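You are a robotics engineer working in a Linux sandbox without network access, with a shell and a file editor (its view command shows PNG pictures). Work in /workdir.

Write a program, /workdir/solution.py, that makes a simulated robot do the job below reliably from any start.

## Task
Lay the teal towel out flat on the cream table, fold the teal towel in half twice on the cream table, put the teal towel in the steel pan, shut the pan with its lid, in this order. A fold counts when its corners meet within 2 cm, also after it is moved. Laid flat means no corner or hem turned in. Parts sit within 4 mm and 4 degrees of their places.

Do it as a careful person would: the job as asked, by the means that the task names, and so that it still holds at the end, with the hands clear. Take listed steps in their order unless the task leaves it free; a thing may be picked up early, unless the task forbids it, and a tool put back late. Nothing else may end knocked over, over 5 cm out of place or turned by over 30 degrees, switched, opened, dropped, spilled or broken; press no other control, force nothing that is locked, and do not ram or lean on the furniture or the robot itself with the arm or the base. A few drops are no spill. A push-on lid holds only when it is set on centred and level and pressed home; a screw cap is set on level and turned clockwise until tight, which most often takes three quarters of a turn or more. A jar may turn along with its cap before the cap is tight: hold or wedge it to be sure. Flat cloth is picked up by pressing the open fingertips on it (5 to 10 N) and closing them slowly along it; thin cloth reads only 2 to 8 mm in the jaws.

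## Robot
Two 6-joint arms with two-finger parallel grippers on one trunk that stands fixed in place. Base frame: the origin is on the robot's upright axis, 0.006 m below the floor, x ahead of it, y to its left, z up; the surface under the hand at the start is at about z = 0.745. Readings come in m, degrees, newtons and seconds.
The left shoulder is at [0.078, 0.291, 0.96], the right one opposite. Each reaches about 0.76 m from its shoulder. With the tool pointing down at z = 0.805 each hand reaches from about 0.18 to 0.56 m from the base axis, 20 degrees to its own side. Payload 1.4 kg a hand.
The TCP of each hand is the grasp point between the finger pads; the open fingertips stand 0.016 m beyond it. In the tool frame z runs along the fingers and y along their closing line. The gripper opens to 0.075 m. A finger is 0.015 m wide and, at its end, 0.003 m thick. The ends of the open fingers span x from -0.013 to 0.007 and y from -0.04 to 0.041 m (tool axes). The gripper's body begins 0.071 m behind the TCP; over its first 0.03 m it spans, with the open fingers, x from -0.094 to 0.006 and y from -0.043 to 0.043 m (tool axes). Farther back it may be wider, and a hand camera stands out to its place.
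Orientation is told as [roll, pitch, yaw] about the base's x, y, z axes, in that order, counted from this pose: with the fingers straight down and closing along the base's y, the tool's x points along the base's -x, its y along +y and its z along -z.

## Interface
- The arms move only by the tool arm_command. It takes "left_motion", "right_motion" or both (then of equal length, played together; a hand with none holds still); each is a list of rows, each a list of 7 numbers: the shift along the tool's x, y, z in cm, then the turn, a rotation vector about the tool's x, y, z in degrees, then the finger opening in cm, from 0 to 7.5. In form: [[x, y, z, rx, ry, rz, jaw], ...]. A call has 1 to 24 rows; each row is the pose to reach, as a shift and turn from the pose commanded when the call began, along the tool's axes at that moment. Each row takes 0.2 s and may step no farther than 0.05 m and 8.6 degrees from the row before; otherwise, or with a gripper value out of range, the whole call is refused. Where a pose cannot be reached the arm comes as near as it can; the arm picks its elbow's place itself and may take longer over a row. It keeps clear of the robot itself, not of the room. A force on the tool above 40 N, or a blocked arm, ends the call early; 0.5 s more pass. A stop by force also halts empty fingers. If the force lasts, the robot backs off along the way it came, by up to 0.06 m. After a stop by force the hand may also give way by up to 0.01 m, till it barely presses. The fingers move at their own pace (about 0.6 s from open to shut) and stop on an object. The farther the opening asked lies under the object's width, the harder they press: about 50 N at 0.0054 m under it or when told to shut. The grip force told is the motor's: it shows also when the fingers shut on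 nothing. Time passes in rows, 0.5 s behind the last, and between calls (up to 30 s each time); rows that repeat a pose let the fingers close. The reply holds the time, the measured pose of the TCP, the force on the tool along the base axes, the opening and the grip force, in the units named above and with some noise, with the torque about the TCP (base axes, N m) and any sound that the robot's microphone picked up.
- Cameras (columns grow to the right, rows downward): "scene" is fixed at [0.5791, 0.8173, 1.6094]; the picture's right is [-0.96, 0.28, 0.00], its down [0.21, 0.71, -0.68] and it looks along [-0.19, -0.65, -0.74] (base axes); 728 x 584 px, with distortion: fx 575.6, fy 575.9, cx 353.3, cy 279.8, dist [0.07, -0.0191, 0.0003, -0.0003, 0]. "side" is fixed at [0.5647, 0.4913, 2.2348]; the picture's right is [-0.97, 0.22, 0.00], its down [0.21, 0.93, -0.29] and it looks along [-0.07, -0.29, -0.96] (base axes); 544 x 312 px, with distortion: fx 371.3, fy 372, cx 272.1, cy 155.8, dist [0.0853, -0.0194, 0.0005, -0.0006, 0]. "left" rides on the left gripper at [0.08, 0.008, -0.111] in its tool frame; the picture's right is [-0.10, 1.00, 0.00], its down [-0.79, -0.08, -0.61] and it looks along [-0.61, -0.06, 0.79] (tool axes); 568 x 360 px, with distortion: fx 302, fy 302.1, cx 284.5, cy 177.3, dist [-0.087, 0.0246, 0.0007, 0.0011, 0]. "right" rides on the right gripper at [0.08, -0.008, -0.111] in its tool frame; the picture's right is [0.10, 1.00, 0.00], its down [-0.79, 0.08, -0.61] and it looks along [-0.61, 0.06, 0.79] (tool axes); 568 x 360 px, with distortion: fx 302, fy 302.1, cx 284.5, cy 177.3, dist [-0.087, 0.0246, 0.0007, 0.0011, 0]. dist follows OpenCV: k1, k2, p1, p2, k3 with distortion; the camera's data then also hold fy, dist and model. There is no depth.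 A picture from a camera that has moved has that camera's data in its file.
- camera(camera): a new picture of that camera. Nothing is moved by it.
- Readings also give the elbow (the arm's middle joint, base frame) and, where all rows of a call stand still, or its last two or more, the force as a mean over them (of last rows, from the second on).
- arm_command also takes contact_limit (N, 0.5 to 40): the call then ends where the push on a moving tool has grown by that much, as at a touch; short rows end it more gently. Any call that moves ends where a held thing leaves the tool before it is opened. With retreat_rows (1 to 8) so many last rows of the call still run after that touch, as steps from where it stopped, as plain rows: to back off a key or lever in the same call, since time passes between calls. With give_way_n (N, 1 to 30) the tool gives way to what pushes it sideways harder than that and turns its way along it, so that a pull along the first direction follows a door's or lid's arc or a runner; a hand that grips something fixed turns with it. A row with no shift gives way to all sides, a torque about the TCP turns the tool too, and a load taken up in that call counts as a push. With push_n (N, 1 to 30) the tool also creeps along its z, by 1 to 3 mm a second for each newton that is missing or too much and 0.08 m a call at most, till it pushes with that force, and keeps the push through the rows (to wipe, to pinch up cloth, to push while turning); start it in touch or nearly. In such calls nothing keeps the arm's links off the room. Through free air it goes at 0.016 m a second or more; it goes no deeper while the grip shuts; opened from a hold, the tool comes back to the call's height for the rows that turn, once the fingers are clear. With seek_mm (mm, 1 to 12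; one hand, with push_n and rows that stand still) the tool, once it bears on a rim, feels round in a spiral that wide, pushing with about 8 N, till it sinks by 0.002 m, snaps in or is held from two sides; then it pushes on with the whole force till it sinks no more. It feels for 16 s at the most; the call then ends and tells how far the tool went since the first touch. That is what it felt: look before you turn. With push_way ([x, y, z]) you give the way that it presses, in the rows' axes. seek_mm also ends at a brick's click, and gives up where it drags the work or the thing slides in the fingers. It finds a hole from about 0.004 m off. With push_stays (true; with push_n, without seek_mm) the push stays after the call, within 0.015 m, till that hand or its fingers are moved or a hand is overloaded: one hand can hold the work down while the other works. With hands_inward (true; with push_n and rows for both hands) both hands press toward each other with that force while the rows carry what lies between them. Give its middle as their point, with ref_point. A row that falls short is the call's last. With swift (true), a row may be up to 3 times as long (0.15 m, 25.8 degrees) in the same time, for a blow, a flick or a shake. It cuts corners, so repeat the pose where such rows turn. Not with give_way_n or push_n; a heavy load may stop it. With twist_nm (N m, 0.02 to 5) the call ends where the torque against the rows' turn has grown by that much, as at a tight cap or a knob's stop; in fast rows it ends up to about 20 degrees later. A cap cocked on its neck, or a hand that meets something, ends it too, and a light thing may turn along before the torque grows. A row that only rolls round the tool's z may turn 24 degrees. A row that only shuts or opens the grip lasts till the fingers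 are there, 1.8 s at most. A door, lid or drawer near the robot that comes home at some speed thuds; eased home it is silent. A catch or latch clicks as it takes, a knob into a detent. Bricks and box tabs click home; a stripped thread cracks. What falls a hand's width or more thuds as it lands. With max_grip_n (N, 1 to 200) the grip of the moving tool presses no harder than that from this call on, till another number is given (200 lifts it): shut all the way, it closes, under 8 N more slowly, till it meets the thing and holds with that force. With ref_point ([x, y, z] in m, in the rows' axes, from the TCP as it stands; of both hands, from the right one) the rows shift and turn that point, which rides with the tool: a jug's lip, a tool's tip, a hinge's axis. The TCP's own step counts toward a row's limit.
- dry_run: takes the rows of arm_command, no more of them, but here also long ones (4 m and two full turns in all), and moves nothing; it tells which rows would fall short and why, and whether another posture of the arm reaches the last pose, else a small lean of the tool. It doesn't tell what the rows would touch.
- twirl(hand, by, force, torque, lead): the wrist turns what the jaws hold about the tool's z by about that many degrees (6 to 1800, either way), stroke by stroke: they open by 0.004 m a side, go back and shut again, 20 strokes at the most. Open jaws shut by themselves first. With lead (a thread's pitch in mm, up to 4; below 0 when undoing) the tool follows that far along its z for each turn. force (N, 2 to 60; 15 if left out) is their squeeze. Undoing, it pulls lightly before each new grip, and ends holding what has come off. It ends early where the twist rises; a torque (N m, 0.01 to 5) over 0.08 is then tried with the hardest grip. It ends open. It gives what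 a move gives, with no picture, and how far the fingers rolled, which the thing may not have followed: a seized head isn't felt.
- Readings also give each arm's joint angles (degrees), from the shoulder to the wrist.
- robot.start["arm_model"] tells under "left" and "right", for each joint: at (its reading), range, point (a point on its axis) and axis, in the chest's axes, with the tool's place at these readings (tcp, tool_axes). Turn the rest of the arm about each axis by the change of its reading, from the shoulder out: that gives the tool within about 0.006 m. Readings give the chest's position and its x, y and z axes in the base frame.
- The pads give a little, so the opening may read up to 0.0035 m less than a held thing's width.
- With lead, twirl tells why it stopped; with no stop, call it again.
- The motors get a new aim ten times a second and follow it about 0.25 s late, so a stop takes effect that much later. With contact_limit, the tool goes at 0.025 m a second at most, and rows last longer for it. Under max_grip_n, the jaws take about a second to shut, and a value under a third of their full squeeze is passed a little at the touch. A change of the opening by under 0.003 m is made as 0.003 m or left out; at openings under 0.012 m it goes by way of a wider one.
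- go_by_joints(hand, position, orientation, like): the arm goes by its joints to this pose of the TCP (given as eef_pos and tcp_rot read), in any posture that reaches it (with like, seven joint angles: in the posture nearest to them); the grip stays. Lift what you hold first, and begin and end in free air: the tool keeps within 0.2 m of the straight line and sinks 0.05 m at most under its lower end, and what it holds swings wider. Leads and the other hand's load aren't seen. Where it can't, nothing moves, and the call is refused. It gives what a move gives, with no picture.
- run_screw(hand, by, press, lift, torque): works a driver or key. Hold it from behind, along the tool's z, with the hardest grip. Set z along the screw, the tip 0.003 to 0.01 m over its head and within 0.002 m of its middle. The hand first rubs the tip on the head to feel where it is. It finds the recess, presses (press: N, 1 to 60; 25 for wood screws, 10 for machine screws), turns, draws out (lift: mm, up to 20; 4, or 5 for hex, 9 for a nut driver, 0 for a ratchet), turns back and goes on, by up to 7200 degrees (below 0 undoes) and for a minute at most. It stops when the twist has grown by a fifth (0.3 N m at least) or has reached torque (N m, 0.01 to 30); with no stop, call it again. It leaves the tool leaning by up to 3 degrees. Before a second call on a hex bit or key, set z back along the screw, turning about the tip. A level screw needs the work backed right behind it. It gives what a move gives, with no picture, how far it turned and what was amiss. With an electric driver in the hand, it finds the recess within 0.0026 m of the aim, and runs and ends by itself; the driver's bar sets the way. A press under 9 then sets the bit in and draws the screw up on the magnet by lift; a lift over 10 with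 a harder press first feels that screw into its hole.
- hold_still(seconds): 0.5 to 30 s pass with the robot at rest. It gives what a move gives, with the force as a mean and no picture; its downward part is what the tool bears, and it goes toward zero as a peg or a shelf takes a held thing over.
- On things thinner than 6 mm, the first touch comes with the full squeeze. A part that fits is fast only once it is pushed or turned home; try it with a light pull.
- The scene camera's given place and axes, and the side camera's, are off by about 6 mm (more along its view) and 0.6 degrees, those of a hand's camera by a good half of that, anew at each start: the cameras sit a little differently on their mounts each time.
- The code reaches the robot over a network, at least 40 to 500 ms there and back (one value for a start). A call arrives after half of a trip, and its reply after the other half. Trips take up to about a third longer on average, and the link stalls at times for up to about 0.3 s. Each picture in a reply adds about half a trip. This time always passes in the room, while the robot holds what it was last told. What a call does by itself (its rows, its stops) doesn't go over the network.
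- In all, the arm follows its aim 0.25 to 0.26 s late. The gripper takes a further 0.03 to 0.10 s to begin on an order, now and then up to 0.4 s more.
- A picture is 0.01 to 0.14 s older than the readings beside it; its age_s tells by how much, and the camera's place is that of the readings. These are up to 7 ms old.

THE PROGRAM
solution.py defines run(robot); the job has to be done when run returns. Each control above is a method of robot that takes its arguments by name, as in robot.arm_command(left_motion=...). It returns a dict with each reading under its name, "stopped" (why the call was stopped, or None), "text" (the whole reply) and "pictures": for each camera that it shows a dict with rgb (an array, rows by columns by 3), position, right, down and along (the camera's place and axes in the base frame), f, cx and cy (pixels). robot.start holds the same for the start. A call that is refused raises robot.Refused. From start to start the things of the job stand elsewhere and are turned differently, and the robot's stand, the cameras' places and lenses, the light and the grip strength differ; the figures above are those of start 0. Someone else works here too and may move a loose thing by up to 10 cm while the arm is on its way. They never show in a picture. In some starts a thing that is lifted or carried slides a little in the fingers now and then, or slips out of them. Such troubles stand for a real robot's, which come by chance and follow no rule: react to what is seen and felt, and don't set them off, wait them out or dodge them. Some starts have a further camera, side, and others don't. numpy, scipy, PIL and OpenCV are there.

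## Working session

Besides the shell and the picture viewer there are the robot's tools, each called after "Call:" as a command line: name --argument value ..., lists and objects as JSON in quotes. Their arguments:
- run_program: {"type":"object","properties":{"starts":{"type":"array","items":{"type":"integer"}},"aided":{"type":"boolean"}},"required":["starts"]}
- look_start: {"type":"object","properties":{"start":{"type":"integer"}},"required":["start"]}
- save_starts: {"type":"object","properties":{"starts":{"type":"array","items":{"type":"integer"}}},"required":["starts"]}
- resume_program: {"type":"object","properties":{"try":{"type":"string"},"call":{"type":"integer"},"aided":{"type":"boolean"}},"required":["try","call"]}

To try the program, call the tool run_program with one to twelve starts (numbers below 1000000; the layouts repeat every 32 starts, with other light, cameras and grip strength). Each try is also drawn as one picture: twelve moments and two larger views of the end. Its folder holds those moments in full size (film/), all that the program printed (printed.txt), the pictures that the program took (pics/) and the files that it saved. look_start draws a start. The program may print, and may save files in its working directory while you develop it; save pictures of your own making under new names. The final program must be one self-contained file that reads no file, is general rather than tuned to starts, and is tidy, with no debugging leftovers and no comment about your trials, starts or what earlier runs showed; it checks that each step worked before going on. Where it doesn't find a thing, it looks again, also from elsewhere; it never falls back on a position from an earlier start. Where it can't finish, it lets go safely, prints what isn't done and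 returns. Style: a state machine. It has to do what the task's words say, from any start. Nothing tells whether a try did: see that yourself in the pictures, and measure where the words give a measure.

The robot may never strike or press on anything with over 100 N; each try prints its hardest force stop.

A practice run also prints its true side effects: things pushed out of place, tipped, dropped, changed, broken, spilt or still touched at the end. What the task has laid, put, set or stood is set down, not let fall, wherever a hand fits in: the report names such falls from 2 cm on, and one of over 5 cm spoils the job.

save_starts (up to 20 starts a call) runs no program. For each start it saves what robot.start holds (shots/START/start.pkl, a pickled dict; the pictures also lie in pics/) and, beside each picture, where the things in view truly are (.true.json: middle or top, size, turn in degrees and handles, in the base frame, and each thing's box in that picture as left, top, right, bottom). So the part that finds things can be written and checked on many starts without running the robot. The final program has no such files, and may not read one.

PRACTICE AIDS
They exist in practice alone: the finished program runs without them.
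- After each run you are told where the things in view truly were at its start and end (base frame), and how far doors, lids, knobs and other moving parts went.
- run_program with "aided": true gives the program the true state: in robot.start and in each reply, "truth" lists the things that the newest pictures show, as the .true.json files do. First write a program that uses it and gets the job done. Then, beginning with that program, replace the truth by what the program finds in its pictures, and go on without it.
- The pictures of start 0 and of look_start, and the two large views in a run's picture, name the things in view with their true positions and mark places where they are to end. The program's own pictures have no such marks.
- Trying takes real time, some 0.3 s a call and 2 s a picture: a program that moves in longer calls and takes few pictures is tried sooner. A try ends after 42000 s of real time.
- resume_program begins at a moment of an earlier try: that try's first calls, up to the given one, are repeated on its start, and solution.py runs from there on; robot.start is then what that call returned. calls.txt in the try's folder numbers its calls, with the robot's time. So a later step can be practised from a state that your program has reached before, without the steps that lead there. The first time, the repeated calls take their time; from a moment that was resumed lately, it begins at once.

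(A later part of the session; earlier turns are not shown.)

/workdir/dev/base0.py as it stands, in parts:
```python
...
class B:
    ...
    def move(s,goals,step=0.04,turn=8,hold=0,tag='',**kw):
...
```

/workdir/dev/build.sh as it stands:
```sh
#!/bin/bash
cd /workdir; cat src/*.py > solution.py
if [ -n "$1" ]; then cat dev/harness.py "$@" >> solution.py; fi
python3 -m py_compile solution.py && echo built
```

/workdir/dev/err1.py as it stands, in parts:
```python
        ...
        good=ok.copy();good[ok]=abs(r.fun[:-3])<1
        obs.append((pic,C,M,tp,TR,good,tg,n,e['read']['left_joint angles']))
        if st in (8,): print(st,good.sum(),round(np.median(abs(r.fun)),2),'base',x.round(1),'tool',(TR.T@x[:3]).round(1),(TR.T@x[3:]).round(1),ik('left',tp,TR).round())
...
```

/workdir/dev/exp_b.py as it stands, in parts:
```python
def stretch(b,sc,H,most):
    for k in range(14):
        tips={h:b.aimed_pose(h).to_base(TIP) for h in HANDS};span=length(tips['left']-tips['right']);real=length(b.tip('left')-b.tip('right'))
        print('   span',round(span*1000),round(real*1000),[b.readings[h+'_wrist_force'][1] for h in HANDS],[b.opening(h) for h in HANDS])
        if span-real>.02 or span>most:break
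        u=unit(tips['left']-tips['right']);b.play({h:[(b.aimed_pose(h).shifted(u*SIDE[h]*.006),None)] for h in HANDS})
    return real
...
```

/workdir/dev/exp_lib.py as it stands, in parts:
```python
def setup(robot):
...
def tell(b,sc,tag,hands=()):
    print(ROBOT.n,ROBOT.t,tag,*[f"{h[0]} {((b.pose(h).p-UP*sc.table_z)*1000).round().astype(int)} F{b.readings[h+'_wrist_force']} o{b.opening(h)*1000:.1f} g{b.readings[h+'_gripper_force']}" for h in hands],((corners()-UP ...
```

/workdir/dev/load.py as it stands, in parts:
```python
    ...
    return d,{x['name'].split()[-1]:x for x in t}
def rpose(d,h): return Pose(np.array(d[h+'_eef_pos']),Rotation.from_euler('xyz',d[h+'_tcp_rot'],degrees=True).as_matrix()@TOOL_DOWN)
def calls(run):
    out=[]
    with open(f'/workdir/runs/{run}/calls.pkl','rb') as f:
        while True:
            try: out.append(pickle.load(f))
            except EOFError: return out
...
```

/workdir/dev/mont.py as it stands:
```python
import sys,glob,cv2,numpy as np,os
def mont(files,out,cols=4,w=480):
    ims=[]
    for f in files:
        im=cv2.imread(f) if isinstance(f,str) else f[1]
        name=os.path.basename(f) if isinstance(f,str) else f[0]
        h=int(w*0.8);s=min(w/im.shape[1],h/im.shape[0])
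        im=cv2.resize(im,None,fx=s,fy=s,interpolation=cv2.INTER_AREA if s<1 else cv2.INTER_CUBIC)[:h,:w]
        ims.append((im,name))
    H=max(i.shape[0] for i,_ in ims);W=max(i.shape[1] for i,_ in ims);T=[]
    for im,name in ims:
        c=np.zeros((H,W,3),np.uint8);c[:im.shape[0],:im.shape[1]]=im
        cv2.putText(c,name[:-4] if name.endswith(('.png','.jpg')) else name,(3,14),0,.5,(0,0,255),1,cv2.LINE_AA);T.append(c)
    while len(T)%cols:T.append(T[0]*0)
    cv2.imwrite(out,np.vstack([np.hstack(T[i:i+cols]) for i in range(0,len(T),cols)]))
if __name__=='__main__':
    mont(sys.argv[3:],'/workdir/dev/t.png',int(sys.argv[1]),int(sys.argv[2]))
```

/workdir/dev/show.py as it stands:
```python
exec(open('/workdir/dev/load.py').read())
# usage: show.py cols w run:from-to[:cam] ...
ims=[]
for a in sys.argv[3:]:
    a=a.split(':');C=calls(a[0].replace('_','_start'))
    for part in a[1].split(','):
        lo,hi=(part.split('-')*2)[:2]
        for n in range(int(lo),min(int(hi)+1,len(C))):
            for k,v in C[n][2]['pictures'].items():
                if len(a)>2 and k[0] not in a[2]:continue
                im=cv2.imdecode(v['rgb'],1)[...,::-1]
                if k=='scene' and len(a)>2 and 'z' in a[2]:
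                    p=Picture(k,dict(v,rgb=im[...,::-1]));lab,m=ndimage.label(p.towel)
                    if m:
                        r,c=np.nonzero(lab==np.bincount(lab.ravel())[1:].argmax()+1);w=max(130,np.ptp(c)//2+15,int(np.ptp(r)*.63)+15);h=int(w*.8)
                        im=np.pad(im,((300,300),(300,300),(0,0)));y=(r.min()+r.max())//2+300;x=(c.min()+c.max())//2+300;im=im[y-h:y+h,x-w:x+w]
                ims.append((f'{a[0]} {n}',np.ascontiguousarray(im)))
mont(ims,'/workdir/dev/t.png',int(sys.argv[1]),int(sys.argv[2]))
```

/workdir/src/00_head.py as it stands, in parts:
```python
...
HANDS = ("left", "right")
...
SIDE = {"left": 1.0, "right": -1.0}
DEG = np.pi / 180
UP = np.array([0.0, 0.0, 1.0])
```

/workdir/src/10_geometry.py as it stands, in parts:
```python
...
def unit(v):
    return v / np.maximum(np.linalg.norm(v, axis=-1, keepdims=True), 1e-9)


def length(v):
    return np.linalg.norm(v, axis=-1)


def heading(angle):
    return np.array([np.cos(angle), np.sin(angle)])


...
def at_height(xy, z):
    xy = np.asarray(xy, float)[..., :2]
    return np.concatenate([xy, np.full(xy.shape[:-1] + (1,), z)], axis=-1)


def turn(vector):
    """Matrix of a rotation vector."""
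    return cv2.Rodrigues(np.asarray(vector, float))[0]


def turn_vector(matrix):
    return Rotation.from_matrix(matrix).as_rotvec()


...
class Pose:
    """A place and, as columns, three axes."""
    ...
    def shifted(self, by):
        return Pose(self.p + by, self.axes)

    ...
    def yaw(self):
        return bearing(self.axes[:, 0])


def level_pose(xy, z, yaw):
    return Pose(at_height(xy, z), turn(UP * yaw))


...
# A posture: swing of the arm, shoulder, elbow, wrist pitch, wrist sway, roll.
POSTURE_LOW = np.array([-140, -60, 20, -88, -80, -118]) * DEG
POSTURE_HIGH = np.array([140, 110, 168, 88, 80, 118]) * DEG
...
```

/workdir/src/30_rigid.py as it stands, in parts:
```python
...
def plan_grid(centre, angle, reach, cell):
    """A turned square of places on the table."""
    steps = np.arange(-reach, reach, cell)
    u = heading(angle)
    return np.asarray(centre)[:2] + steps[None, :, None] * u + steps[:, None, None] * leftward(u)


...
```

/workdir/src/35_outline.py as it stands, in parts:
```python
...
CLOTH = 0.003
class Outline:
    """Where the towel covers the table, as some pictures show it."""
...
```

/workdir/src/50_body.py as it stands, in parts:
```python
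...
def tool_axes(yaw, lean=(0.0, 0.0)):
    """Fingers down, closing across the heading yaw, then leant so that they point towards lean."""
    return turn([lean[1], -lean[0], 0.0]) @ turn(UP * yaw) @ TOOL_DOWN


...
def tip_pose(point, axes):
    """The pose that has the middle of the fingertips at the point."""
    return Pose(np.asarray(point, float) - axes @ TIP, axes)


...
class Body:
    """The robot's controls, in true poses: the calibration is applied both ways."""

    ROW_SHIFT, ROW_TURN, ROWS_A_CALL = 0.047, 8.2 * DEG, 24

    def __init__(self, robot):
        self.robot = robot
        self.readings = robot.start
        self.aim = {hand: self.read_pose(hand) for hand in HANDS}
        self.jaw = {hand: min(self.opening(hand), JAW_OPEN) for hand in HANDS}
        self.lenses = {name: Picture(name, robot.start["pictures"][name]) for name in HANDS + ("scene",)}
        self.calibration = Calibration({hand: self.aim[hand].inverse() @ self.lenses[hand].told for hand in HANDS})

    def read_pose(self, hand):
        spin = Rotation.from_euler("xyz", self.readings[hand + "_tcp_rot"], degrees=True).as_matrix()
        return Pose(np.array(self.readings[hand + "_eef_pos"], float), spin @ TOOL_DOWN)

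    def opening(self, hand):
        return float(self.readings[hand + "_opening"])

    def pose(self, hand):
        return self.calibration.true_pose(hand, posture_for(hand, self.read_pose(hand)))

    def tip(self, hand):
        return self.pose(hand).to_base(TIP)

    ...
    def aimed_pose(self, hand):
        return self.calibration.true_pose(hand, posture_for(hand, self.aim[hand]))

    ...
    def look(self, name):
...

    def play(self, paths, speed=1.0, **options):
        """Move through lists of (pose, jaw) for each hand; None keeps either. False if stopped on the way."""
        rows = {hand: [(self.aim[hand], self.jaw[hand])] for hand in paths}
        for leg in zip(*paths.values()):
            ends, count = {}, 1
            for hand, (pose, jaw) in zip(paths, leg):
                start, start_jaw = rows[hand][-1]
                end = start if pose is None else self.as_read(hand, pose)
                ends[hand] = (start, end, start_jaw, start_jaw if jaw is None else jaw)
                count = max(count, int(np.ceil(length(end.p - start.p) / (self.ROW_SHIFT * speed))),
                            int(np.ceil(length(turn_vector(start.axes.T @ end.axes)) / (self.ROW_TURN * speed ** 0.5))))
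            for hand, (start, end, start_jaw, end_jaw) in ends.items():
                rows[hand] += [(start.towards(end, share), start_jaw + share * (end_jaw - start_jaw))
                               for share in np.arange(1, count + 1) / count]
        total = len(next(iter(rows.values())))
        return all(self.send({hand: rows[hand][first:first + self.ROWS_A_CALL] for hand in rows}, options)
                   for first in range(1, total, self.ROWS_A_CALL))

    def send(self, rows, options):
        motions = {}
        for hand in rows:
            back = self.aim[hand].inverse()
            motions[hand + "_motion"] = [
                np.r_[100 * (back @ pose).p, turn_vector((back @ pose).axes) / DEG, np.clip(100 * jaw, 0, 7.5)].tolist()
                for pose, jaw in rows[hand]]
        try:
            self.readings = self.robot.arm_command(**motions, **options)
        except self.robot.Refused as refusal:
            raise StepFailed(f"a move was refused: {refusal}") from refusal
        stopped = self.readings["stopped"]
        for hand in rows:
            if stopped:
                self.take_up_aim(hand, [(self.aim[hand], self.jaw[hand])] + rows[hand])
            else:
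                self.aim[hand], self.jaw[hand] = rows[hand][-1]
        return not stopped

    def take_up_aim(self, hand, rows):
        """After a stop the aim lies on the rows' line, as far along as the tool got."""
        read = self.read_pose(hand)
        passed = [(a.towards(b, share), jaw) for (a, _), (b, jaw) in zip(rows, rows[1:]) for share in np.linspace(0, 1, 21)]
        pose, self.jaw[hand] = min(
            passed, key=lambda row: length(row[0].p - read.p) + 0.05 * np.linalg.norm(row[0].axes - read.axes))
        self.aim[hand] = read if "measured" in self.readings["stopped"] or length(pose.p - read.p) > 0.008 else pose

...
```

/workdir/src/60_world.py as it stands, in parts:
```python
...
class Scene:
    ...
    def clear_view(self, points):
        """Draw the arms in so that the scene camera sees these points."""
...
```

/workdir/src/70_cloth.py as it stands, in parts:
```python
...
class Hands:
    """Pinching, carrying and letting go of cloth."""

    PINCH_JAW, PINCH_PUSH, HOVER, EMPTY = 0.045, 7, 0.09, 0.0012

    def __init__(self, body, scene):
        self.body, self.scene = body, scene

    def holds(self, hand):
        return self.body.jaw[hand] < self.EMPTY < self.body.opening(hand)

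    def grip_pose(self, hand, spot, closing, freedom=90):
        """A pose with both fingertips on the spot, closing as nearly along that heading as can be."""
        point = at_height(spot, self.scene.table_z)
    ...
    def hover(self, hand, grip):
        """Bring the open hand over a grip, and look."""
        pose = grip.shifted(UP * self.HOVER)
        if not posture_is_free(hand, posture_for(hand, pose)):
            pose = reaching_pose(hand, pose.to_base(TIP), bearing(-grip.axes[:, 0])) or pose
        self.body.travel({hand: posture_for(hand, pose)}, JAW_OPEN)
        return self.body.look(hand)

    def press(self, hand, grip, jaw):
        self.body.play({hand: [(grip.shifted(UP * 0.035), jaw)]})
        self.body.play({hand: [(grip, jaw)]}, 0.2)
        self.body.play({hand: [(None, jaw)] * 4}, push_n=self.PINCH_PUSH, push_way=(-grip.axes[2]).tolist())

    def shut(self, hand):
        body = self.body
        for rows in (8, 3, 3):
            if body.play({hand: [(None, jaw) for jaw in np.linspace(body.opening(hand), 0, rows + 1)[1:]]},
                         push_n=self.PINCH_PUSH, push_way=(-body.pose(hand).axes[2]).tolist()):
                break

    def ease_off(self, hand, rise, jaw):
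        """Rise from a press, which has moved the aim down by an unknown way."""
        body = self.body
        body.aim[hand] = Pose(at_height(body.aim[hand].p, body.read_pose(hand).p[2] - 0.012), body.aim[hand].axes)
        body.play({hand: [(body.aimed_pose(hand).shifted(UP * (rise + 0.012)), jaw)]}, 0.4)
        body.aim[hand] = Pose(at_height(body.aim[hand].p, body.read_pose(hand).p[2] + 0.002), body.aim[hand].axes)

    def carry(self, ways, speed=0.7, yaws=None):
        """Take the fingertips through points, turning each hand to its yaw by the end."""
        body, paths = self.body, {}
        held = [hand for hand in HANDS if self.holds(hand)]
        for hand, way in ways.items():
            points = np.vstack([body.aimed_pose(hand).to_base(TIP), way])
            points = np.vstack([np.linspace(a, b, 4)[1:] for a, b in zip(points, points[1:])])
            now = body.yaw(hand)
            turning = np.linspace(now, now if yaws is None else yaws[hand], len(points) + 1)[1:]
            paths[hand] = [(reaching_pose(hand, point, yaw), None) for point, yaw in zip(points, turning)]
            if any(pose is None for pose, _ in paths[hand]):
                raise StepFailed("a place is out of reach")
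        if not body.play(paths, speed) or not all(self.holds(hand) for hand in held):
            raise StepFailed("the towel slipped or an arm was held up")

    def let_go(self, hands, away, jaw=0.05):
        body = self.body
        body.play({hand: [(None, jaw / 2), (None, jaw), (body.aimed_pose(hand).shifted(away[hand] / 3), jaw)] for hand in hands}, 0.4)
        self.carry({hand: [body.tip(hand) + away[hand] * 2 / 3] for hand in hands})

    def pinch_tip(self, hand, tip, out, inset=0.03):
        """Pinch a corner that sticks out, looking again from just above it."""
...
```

View /workdir/dev/t.png

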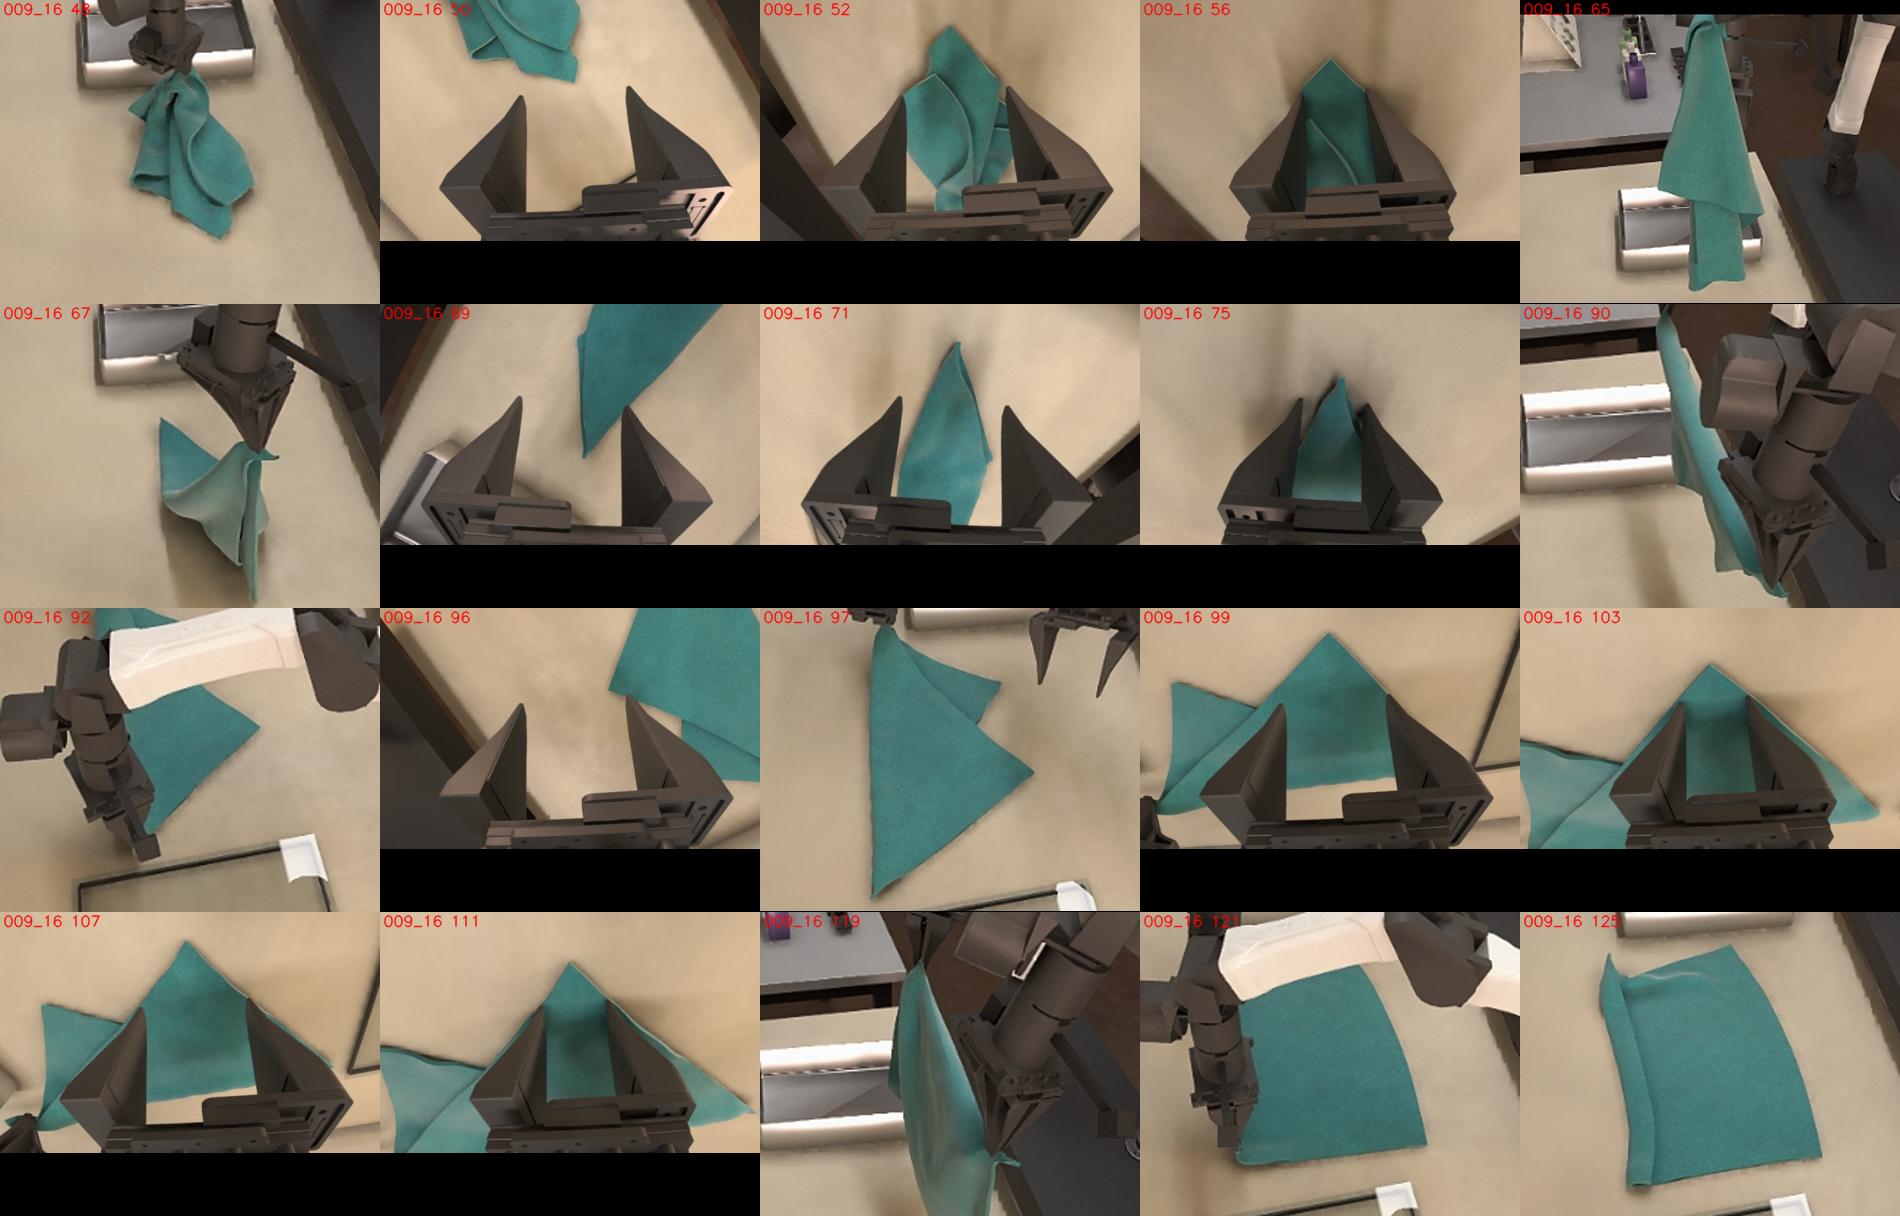

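```bash
cd /workdir && cat > dev/t4.py <<'E'
exec(open('/workdir/dev/load.py').read())
C=calls(sys.argv[1].replace('_','_start'))
for n in range(int(sys.argv[2]),int(sys.argv[3])+1):
    name,kw,r=C[n]
    for h in HANDS:
        if h+'_motion' in kw: print(n,r['t'],h[0],len(kw[h+'_motion']),np.round(kw[h+'_motion'][-1],1).tolist(),r[h+'_eef_pos'],r[h+'_joint angles'],r[h+'_opening'],r[h+'_gripper_force'],r['stopped'] or '',[(k,r[k]) for k in r if k not in C[0][2] and 'mean' not in k and 'allow' not in k] or '')
E
python3 dev/t4.py 009_26 57 68 | cut -c1-330
```

```text
57 111.1 l 8 [0.0, 0.0, 0.0, 0.0, 0.0, 0.0, 0.0] [0.4784, 0.0495, 0.7466] [26.4, 68.7, 0.0, 50.9, 63.6, 91.7, 77.9] 0.0073 25.3  
58 112.3 l 3 [-0.1, 0.2, -4.2, 0.0, 0.0, 0.0, 0.0] [0.4778, 0.0515, 0.7559] [26.4, 67.4, 0.0, 51.2, 64.7, 92.0, 77.9] 0.0074 25.4  
59 116.1 l 16 [9.4, 6.7, -34.1, 24.9, -23.8, 93.7, 0.0] [0.3759, -0.0037, 1.0945] [44.8, 33.2, 0.0, 34.7, 85.3, 92.4, 0.0] 0.0049 11.7  
59 116.1 r 16 [-3.7, 3.9, -13.7, -0.2, 0.1, 0.0, 0.0] [0.3717, -0.197, 0.9734] [20.6, 20.7, 0.0, 81.3, 77.2, 88.6, -23.2] 0.0055 6.0  
60 117.8 r 4 [2.0, -2.2, -1.1, 0.1, -0.1, -0.0, 5.0] [0.3747, -0.2247, 0.9836] [16.3, 19.5, 0.0, 80.7, 79.2, 88.6, -27.8] 0.0504 0.1  
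61 119.0 r 3 [4.1, -4.1, -2.0, 0.2, -0.1, -0.0, 5.0] [0.3743, -0.2855, 1.0036] [6.8, 16.7, 0.0, 79.8, 82.8, 88.7, -37.3] 0.0504 0.0  
62 121.4 r 9 [11.0, 3.6, -1.8, 3.2, -5.9, 55.6, 7.5] [0.2704, -0.3365, 1.0193] [-10.9, -8.6, 0.0, 102.8, 79.2, 88.6, 0.1] 0.0745 0.1  
63 124.2 l 11 [-12.8, -5.0, -10.8, 6.7, -38.6, -3.5, 0.0] [0.3862, -0.0818, 1.2516] [49.4, 30.5, 0.0, 19.1, 65.0, 91.0, 5.0] 0.0049 11.8  
66 127.1 l 24 [20.9, 15.7, -8.7, -11.1, 48.8, 6.0, 0.0] [0.3883, -0.1248, 1.2066] [51.9, 37.8, 0.0, 16.7, 64.0, 90.9, 7.7] 0.0049 10.9  [('left hand out of reach, approached as far as the arm can', "row 3 (row 3: the arm can't take that pose from this posture; short by 0.03 m and 6.0 degrees)")]
67 128.1 l 2 [2.7, 2.1, 1.3, 0.7, 6.3, 0.4, 0.0] [0.3975, -0.1148, 1.1732] [49.4, 35.1, 0.0, 27.1, 61.8, 87.0, 6.2] 0.0049 11.5  
```

```bash
cd /workdir && python3 - <<'E'
s=open('src/50_body.py').read()
s=s.replace('''    def play(self, paths, speed=1.0, **options):
        """Move through lists of (pose, jaw) for each hand; None keeps either. False if stopped on the way."""
''','''    def move(self, paths, speed=1.0, **options):
        """As play, for paths that end in free air, where the readings show what the aim truly is."""
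        done = self.play(paths, speed, **options)
        for hand in paths:
            read, aim = self.read_pose(hand), self.aim[hand]
            shift, twist = aim.p - read.p, turn_vector(read.axes.T @ aim.axes)
            self.aim[hand] = Pose(read.p + unit(shift) * min(length(shift), self.LAG_SHIFT),
                                  read.axes @ turn(unit(twist) * min(length(twist), self.LAG_TURN)))
        return done

    def play(self, paths, speed=1.0, **options):
        """Go through lists of (pose, jaw) for each hand; None keeps either. False if stopped on the way."""
''')
s=s.replace('''8.2 * DEG, 24
''','''8.2 * DEG, 24
    LAG_SHIFT, LAG_TURN = 0.004, 0.6 * DEG
''')
s=s.replace('''        stopped = self.readings["stopped"]
''','''        stopped = self.readings["stopped"] or "out of reach" in self.readings["text"]
''').replace('''"measured" in self.readings["stopped"]''','''"measured" in self.readings["text"]''')
open('src/50_body.py','w').write(s)
s=open('src/10_geometry.py').read()
s=s.replace("[-140, -60, 20,","[-140, -60, 33,")
open('src/10_geometry.py','w').write(s)
s=open('src/70_cloth.py').read()
s=s.replace('''        body.aim[hand] = Pose(at_height(body.aim[hand].p, body.read_pose(hand).p[2] - 0.012), body.aim[hand].axes)
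        body.play({hand: [(body.aimed_pose(hand).shifted(UP * (rise + 0.012)), jaw)]}, 0.4)
        body.aim[hand] = Pose(at_height(body.aim[hand].p, body.read_pose(hand).p[2] + 0.002), body.aim[hand].axes)
''','''        goal = body.pose(hand).shifted(UP * rise)
        body.aim[hand] = Pose(at_height(body.aim[hand].p, body.read_pose(hand).p[2] - 0.018), body.aim[hand].axes)
        for _ in range(3):
            body.move({hand: [(goal, jaw)]}, 0.4)
            if body.pose(hand).p[2] > goal.p[2] - 0.01:
                break
''')
s=s.replace("if not body.play(paths, speed) or","if not body.move(paths, speed) or")
s=s.replace('''push_n=self.PINCH_PUSH, push_way=(-body.pose(hand).axes[2]).tolist()):''','''push_n=self.PINCH_PUSH, push_way=(-body.pose(hand).axes[2]).tolist(), max_grip_n=self.SQUEEZE):''')
s=s.replace("0.045, 7, 0.09, 0.0012\n","0.045, 7, 0.09, 0.0012\n    SQUEEZE = 40\n")
open('src/70_cloth.py','w').write(s)
s=open('dev/exp_b.py').read()
open('dev/exp_lib.py','a').write(s[:s.index('@logged')])
E
cat > dev/state.sh <<'E'
#!/bin/bash
python3 -c "print('STATE=',repr(open('/workdir/runs/$1/state.pkl','rb').read()))" > /workdir/dev/state.py
E
chmod +x dev/state.sh; dev/state.sh 009_start16
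cat > dev/exp_c.py <<'E'
@logged
def run(robot):
    b,sc=setup(robot);z=sc.table_z;mid=(sc.places['lid'].p[1]+sc.places['pan'].p[1])/2;H=Hands(b,sc)
    site=level_pose([.42,mid],z,0);S=site.to_base
    area=at_height(plan_grid((.42,mid),0,.28,.07).reshape(-1,2),z)
    def both(*steps): return {h:S([[x,SIDE[h]*span/2,zz] for x,zz,span in steps]) for h in HANDS}
    O=Outline([b.look('scene')],z+CLOTH,site.p,.5)
    for h in HANDS:
        H.pinch_tip(h,*O.tip(unit(np.array([-1,SIDE[h]]))),.034);tell(b,sc,'pinched',[h])
    H.carry(both((0,.2,.37),(.18,.34,.37)));span=stretch(b,sc,H,.47);b.look('scene');tell(b,sc,'edge',HANDS)
    H.carry(both((.2,.29,span),(.1,.21,span),(-.03,.09,span),(-.12,.02,span)));b.look('scene');tell(b,sc,'down',HANDS)
    H.let_go(HANDS,{h:np.array([0,SIDE[h]*.01,.1]) for h in HANDS});[b.look(h) for h in HANDS]
    sc.clear_view(area);b.look('scene');tell(b,sc,'laid')
E
dev/build.sh dev/state.py dev/exp_lib.py dev/exp_c.py
```

```text
built
```

Call:
resume_program --try "009_start16" --call 125 --aided true

```text
start 16: the program ran to its end; ended at 261 s after 35 calls; force stops 0; side effects: none; picture: runs/010_start16/film.png
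truly, at the start (base frame, m): teal towel middle [0.424, -0.037, 0.768], its own corners [[0.522, -0.009, 0.749], [0.395, -0.115, 0.747], [0.477, -0.102, 0.764], [0.356, 0.097, 0.748]], 25% lying open; cream table top [0.504, -0.022, 0.745], turned -89.0 degrees; steel pan top [0.384, -0.343, 0.749], turned 87.0 degrees; steel pan middle [0.384, -0.343, 0.775], turned 87.0 degrees; clear pan lid middle [0.496, 0.428, 0.765], turned -89.0 degrees
truly, at the end (base frame, m): teal towel middle [0.43, 0.034, 0.748], its own corners [[0.284, 0.258, 0.749], [0.272, -0.174, 0.753], [0.561, -0.196, 0.748], [0.578, 0.251, 0.748]], 98% lying open; cream table top [0.504, -0.022, 0.745], turned -89.0 degrees; steel pan top [0.384, -0.343, 0.749], turned 87.0 degrees; steel pan middle [0.384, -0.343, 0.775], turned 87.0 degrees; clear pan lid middle [0.496, 0.428, 0.765], turned -89.0 degrees
```

```bash
cd /workdir; ls runs | tail -1; cat runs/010_start16/log.txt | cut -c1-230; python3 dev/show.py 5 380 010_16:3-200:lrsz
```

```text
010_start16
   STOP 9 stopped in row 7 (left hand): the held thing left the tool; the commanded pose is now the measured one
11 230.4 pinched l [334 232  53] F[0.8, 0.8, -1.8] o3.1 g50.4 [[313, 259, 46], [350, -174, 8], [563, -174, 29], [525, 267, 16]] 0.79
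21 242.0 pinched r [ 373 -146   48] F[-1.2, -0.2, -1.4] o3.6 g42.8 [[313, 256, 45], [362, -164, 3], [576, -170, 37], [524, 267, 16]] 0.74
   span 367 363 [1.0, 1.4] [0.0031, 0.0034]
   span 379 374 [-0.6, 1.5] [0.0031, 0.0034]
   span 391 380 [-1.6, 1.4] [0.0031, 0.0034]
   span 403 383 [-1.2, 3.5] [0.0031, 0.0034]
   span 415 386 [-3.7, 4.0] [0.0031, 0.0035]
27 248.6 edge l [586 241 353] F[3.8, -3.7, 2.3] o3.1 g50.0 r [ 586 -155  345] F[2.4, 4.0, 0.8] o3.5 g41.9 [[575, 263, 332], [584, -170, 310], [630, -190, 128], [616, 251, 93]] 0.15
29 253.5 down l [312 237  36] F[2.2, -1.2, -0.4] o2.9 g49.8 r [ 311 -146   36] F[1.6, 1.9, 0.7] o3.5 g41.9 [[297, 265, 31], [297, -170, 3], [559, -197, 3], [578, 251, 3]] 0.91
35 260.9 laid [[284, 258, 4], [272, -174, 8], [561, -196, 3], [578, 251, 3]] 0.98
real 104 cpu 1
```

View /workdir/dev/t.png

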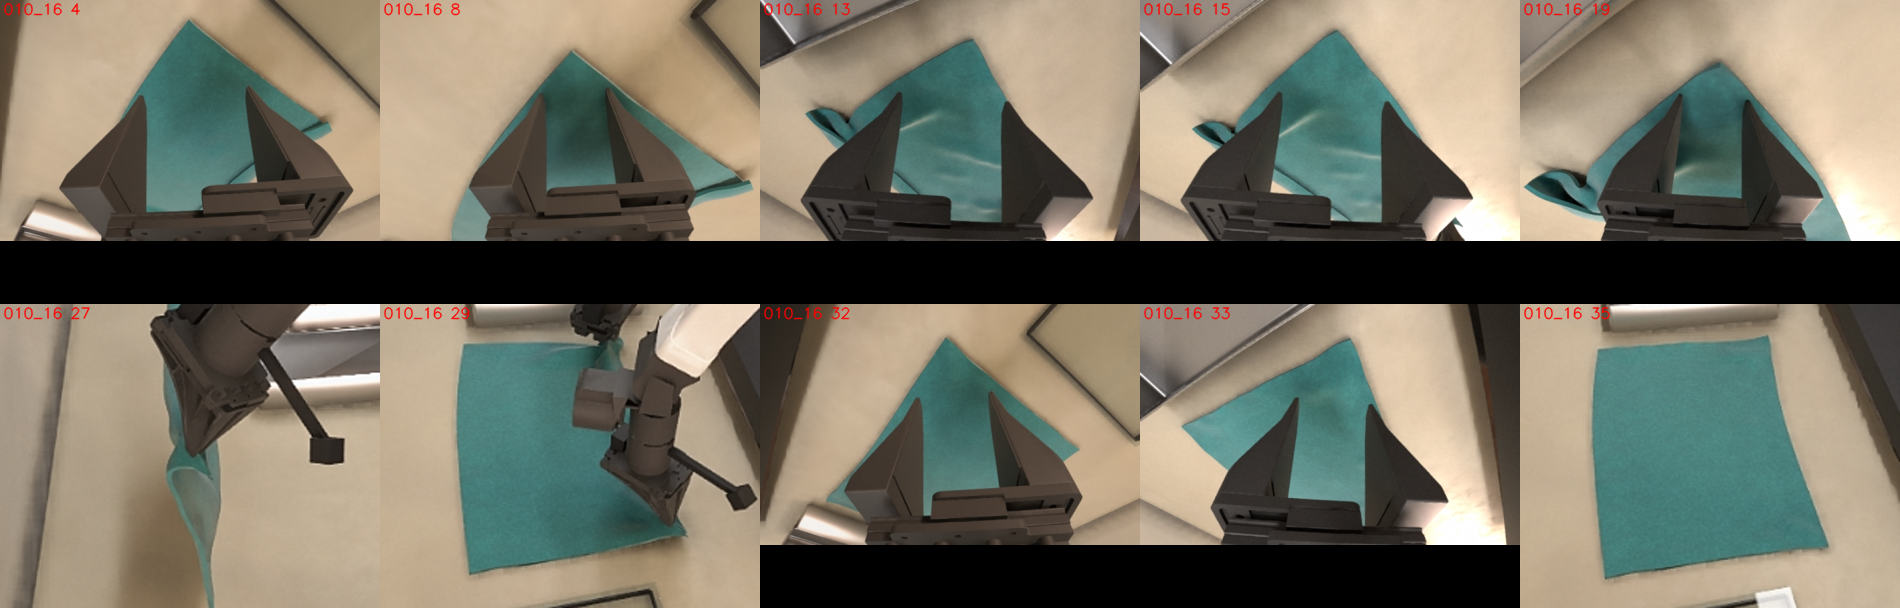

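```bash
cd /workdir && tail -2 runs/010_start16/calls.txt; cat >> dev/exp_lib.py <<'E'
def begin(robot):
    global b,sc,z,H,site,S,area
    b,sc=setup(robot);z=sc.table_z;mid=(sc.places['lid'].p[1]+sc.places['pan'].p[1])/2;H=Hands(b,sc)
    site=level_pose([.42,mid],z,0);S=site.to_base
    area=at_height(plan_grid((.42,mid),0,.28,.07).reshape(-1,2),z)
def arc(a,c,top,end,n=6):
    t=np.linspace(0,np.pi,n+1)[1:,None]
    return np.c_[a[:2]+(c[:2]-a[:2])*(1-np.cos(t))/2,z+end+(top-end)*np.sin(t)]
def pinch_at(h,spot,yaw,jaw=.045,tilt=0,up=.02,lean=None):
    g=tip_pose(at_height(spot,z),tool_axes(yaw*DEG,tilt*DEG*heading(yaw*DEG) if lean is None else np.array(lean)*DEG));H.hover(h,g);H.press(h,g,jaw);b.look(h);H.shut(h);H.ease_off(h,up,0);b.look(h);tell(b,sc,'pinched',[h])
E
cat > dev/exp_c.py <<'E'
@logged
def run(robot):
    begin(robot)
    O=Outline([b.look('scene')],z+CLOTH,site.p,.5);ways={}
    for h in HANDS:
        tip,out=O.tip(unit(np.array([-1,SIDE[h]])));far,fo=O.tip(unit(np.array([1,SIDE[h]])));print(tip,far)
        H.pinch_tip(h,tip,out,.034);tell(b,sc,'pinched',[h])
        ways[h]=arc(b.tip(h),far-[.02,SIDE[h]*.035],.13,.02)
    H.carry(ways,.5,yaws={'left':b.yaw('left'),'right':110*DEG});[b.look(h) for h in HANDS+('scene',)];tell(b,sc,'down',HANDS)
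    H.let_go(HANDS,{h:np.array([0,SIDE[h]*.01,.1]) for h in HANDS});[b.look(h) for h in HANDS]
    sc.clear_view(area);b.look('scene');tell(b,sc,'laid')
E
dev/build.sh dev/state.py dev/exp_lib.py dev/exp_c.py
cat > dev/last.sh <<'E'
#!/bin/bash
cd /workdir; r=$(ls runs | tail -1); echo $r; cut -c1-230 runs/$r/log.txt; python3 dev/show.py ${2:-5} ${3:-380} ${r/start/}:${1:-1-500}:lrsz
E
chmod +x dev/last.sh
```

```text
159 260.9 s arm_command
160 261.0 s camera
built
```

Call:
resume_program --try "010_start16" --call 160 --aided true

```text
start 16: the program ran to its end; ended at 299 s after 28 calls; force stops 0; side effects: none; picture: runs/011_start16/film.png
truly, at the start (base frame, m): teal towel middle [0.424, -0.037, 0.768], its own corners [[0.522, -0.009, 0.749], [0.395, -0.115, 0.747], [0.477, -0.102, 0.764], [0.356, 0.097, 0.748]], 25% lying open; cream table top [0.504, -0.022, 0.745], turned -89.0 degrees; steel pan top [0.384, -0.343, 0.749], turned 87.0 degrees; steel pan middle [0.384, -0.343, 0.775], turned 87.0 degrees; clear pan lid middle [0.496, 0.428, 0.765], turned -89.0 degrees
truly, at the end (base frame, m): teal towel middle [0.531, 0.03, 0.755], its own corners [[0.538, 0.245, 0.771], [0.541, -0.183, 0.758], [0.552, -0.193, 0.748], [0.564, 0.253, 0.748]], 40% lying open; cream table top [0.504, -0.022, 0.745], turned -89.0 degrees; steel pan top [0.384, -0.343, 0.749], turned 87.0 degrees; steel pan middle [0.384, -0.343, 0.775], turned 87.0 degrees; clear pan lid middle [0.496, 0.428, 0.765], turned -89.0 degrees
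```

```bash
cd /workdir; dev/last.sh 8-100
```

```text
011_start16
[0.287 0.256] [0.578 0.254]
10 275.4 pinched l [313 232  54] F[0.4, 0.3, -1.0] o4.5 g38.9 [[282, 247, 46], [272, -172, 8], [564, -194, 3], [564, 254, 3]] 0.95
[ 0.277 -0.18 ] [ 0.563 -0.193]
18 286.5 pinched r [ 305 -146   53] F[0.2, 1.0, -1.5] o3.9 g38.6 [[282, 243, 46], [284, -165, 13], [550, -194, 3], [563, 254, 3]] 0.88
22 290.8 down l [553 221  39] F[-4.2, 0.9, 0.4] o4.5 g38.5 r [ 547 -161   45] F[-1.2, 0.1, 0.0] o3.5 g36.3 [[522, 232, 30], [542, -184, 9], [552, -193, 3], [564, 253, 3]] 0.39
28 299.0 laid [[538, 245, 26], [541, -183, 13], [552, -193, 3], [564, 253, 3]] 0.4
real 94 cpu 1
```

View /workdir/dev/t.png

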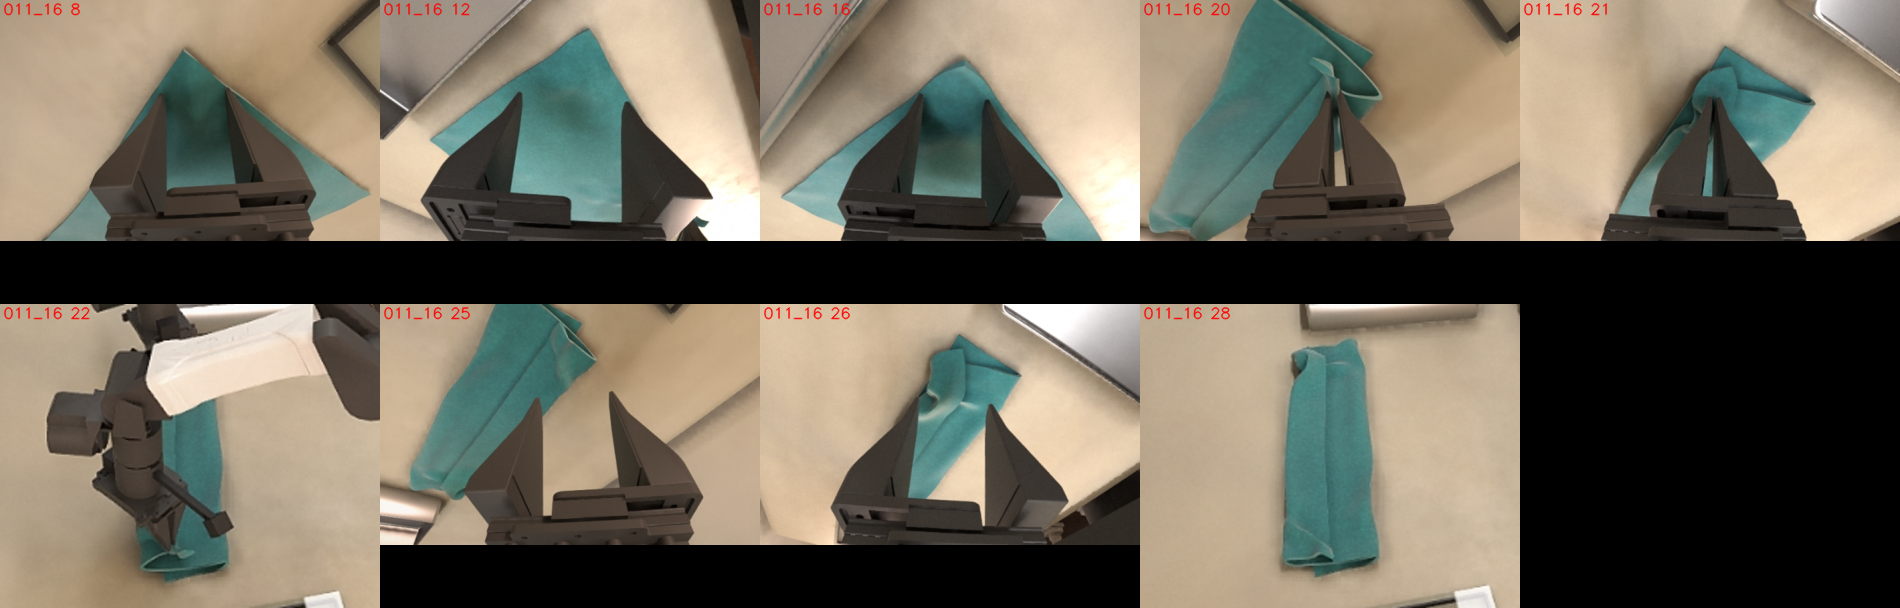

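```bash
cd /workdir && cat >> dev/exp_lib.py <<'E'
def quad():
    O=Outline([b.look('scene')],z+CLOTH,site.p,.5)
    return {(i,j):O.tip(unit(np.array([i,j])))[0] for i in(-1,1) for j in(-1,1)}
E
cat > dev/exp_c.py <<'E'
@logged
def run(robot):
    begin(robot);Q=quad()
    for h in HANDS:
        s=int(SIDE[h]);pinch_at(h,(Q[1,s]+Q[-1,s])/2-[0,s*.025],-s*90,up=.01)
    y={h:b.tip(h)[1] for h in HANDS}
    def both(*steps): return {h:np.array([[x,y[h],z+zz] for x,zz in steps]) for h in HANDS}
    H.carry(both((.43,.1),(.5,.19)),.5);b.look('scene');tell(b,sc,'hang',HANDS)
    H.carry(both((.53,.14),(.45,.09),(.36,.035),(.31,.015)),.5);[b.look(h) for h in HANDS+('scene',)];tell(b,sc,'down',HANDS)
    H.let_go(HANDS,{h:np.array([0,SIDE[h]*.01,.1]) for h in HANDS});[b.look(h) for h in HANDS]
    sc.clear_view(area);Q=quad();tell(b,sc,'laid')
    h='left';c=np.mean(list(Q.values()),0);pinch_at(h,c,0)
    H.carry({h:[[c[0],c[1],z+.15],[c[0],c[1]-.1,z+.27]]},.5);b.look('scene');tell(b,sc,'hang',[h])
    H.carry({h:[[c[0],c[1]+dy,z+zz] for dy,zz in((-.13,.21),(-.04,.15),(.08,.05),(.14,.02))]},.5);b.look(h);tell(b,sc,'down',[h])
    H.let_go([h],{h:np.array([0,.01,.1])});b.look(h)
    sc.clear_view(area);Q=quad();tell(b,sc,'laid')
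E
dev/build.sh dev/state.py dev/exp_lib.py dev/exp_c.py
```

```text
built
```

Call:
resume_program --try "010_start16" --call 160 --aided true

```text
start 16: the program ran to its end; ended at 333 s after 50 calls; force stops 0; side effects: none; picture: runs/012_start16/film.png
truly, at the start (base frame, m): teal towel middle [0.424, -0.037, 0.768], its own corners [[0.522, -0.009, 0.749], [0.395, -0.115, 0.747], [0.477, -0.102, 0.764], [0.356, 0.097, 0.748]], 25% lying open; cream table top [0.504, -0.022, 0.745], turned -89.0 degrees; steel pan top [0.384, -0.343, 0.749], turned 87.0 degrees; steel pan middle [0.384, -0.343, 0.775], turned 87.0 degrees; clear pan lid middle [0.496, 0.428, 0.765], turned -89.0 degrees
truly, at the end (base frame, m): teal towel middle [0.367, 0.037, 0.76], its own corners [[0.383, 0.027, 0.747], [0.428, -0.038, 0.747], [0.426, 0.038, 0.747], [0.408, -0.027, 0.766]], 34% lying open; cream table top [0.504, -0.022, 0.745], turned -89.0 degrees; steel pan top [0.384, -0.343, 0.749], turned 87.0 degrees; steel pan middle [0.384, -0.343, 0.775], turned 87.0 degrees; clear pan lid middle [0.496, 0.428, 0.765], turned -89.0 degrees
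```

```bash
cd /workdir; dev/last.sh 6-100
```

```text
012_start16
11 275.1 pinched l [442 234  24] F[-0.6, 0.3, -1.3] o3.9 g46.1 [[316, 271, 4], [272, -174, 8], [567, -190, 3], [545, 256, 4]] 0.93
20 286.1 pinched r [ 427 -165   24] F[2.4, 1.7, -1.8] o4.2 g43.6 [[315, 270, 4], [296, -177, 8], [543, -192, 3], [546, 254, 3]] 0.89
22 289.2 hang l [501 233 208] F[-7.6, 1.0, -3.6] o3.9 g46.1 r [ 501 -165  205] F[-0.6, -1.0, -0.6] o4.2 g44.0 [[477, 261, 67], [469, -183, 65], [482, -185, 74], [525, 251, 90]] 0.18
26 293.5 down l [319 230  32] F[3.6, -1.7, -0.8] o3.9 g46.1 r [ 322 -162   33] F[0.4, 0.7, 0.8] o4.2 g43.9 [[443, 261, 3], [445, -184, 2], [436, -190, 8], [425, 256, 12]] 0.47
32 306.9 laid [[447, 260, 3], [454, -180, 2], [447, -185, 7], [430, 255, 10]] 0.5
41 318.4 pinched l [376  30  37] F[4.6, -3.8, -1.8] o4.4 g41.2 [[445, 250, 3], [454, -172, 2], [449, -173, 8], [428, 242, 10]] 0.47
43 322.1 hang l [374 -61 277] F[3.3, -2.1, 0.4] o4.3 g40.4 [[366, 14, 3], [423, -119, 2], [405, -23, 71], [388, -96, 38]] 0.15
45 327.0 down l [378 159  33] F[1.6, -1.5, 1.6] o4.2 g40.3 [[383, 27, 2], [428, -38, 2], [426, 38, 2], [408, -26, 21]] 0.34
50 333.1 laid [[383, 27, 2], [428, -38, 2], [426, 38, 2], [408, -27, 21]] 0.34
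real 163 cpu 1
```

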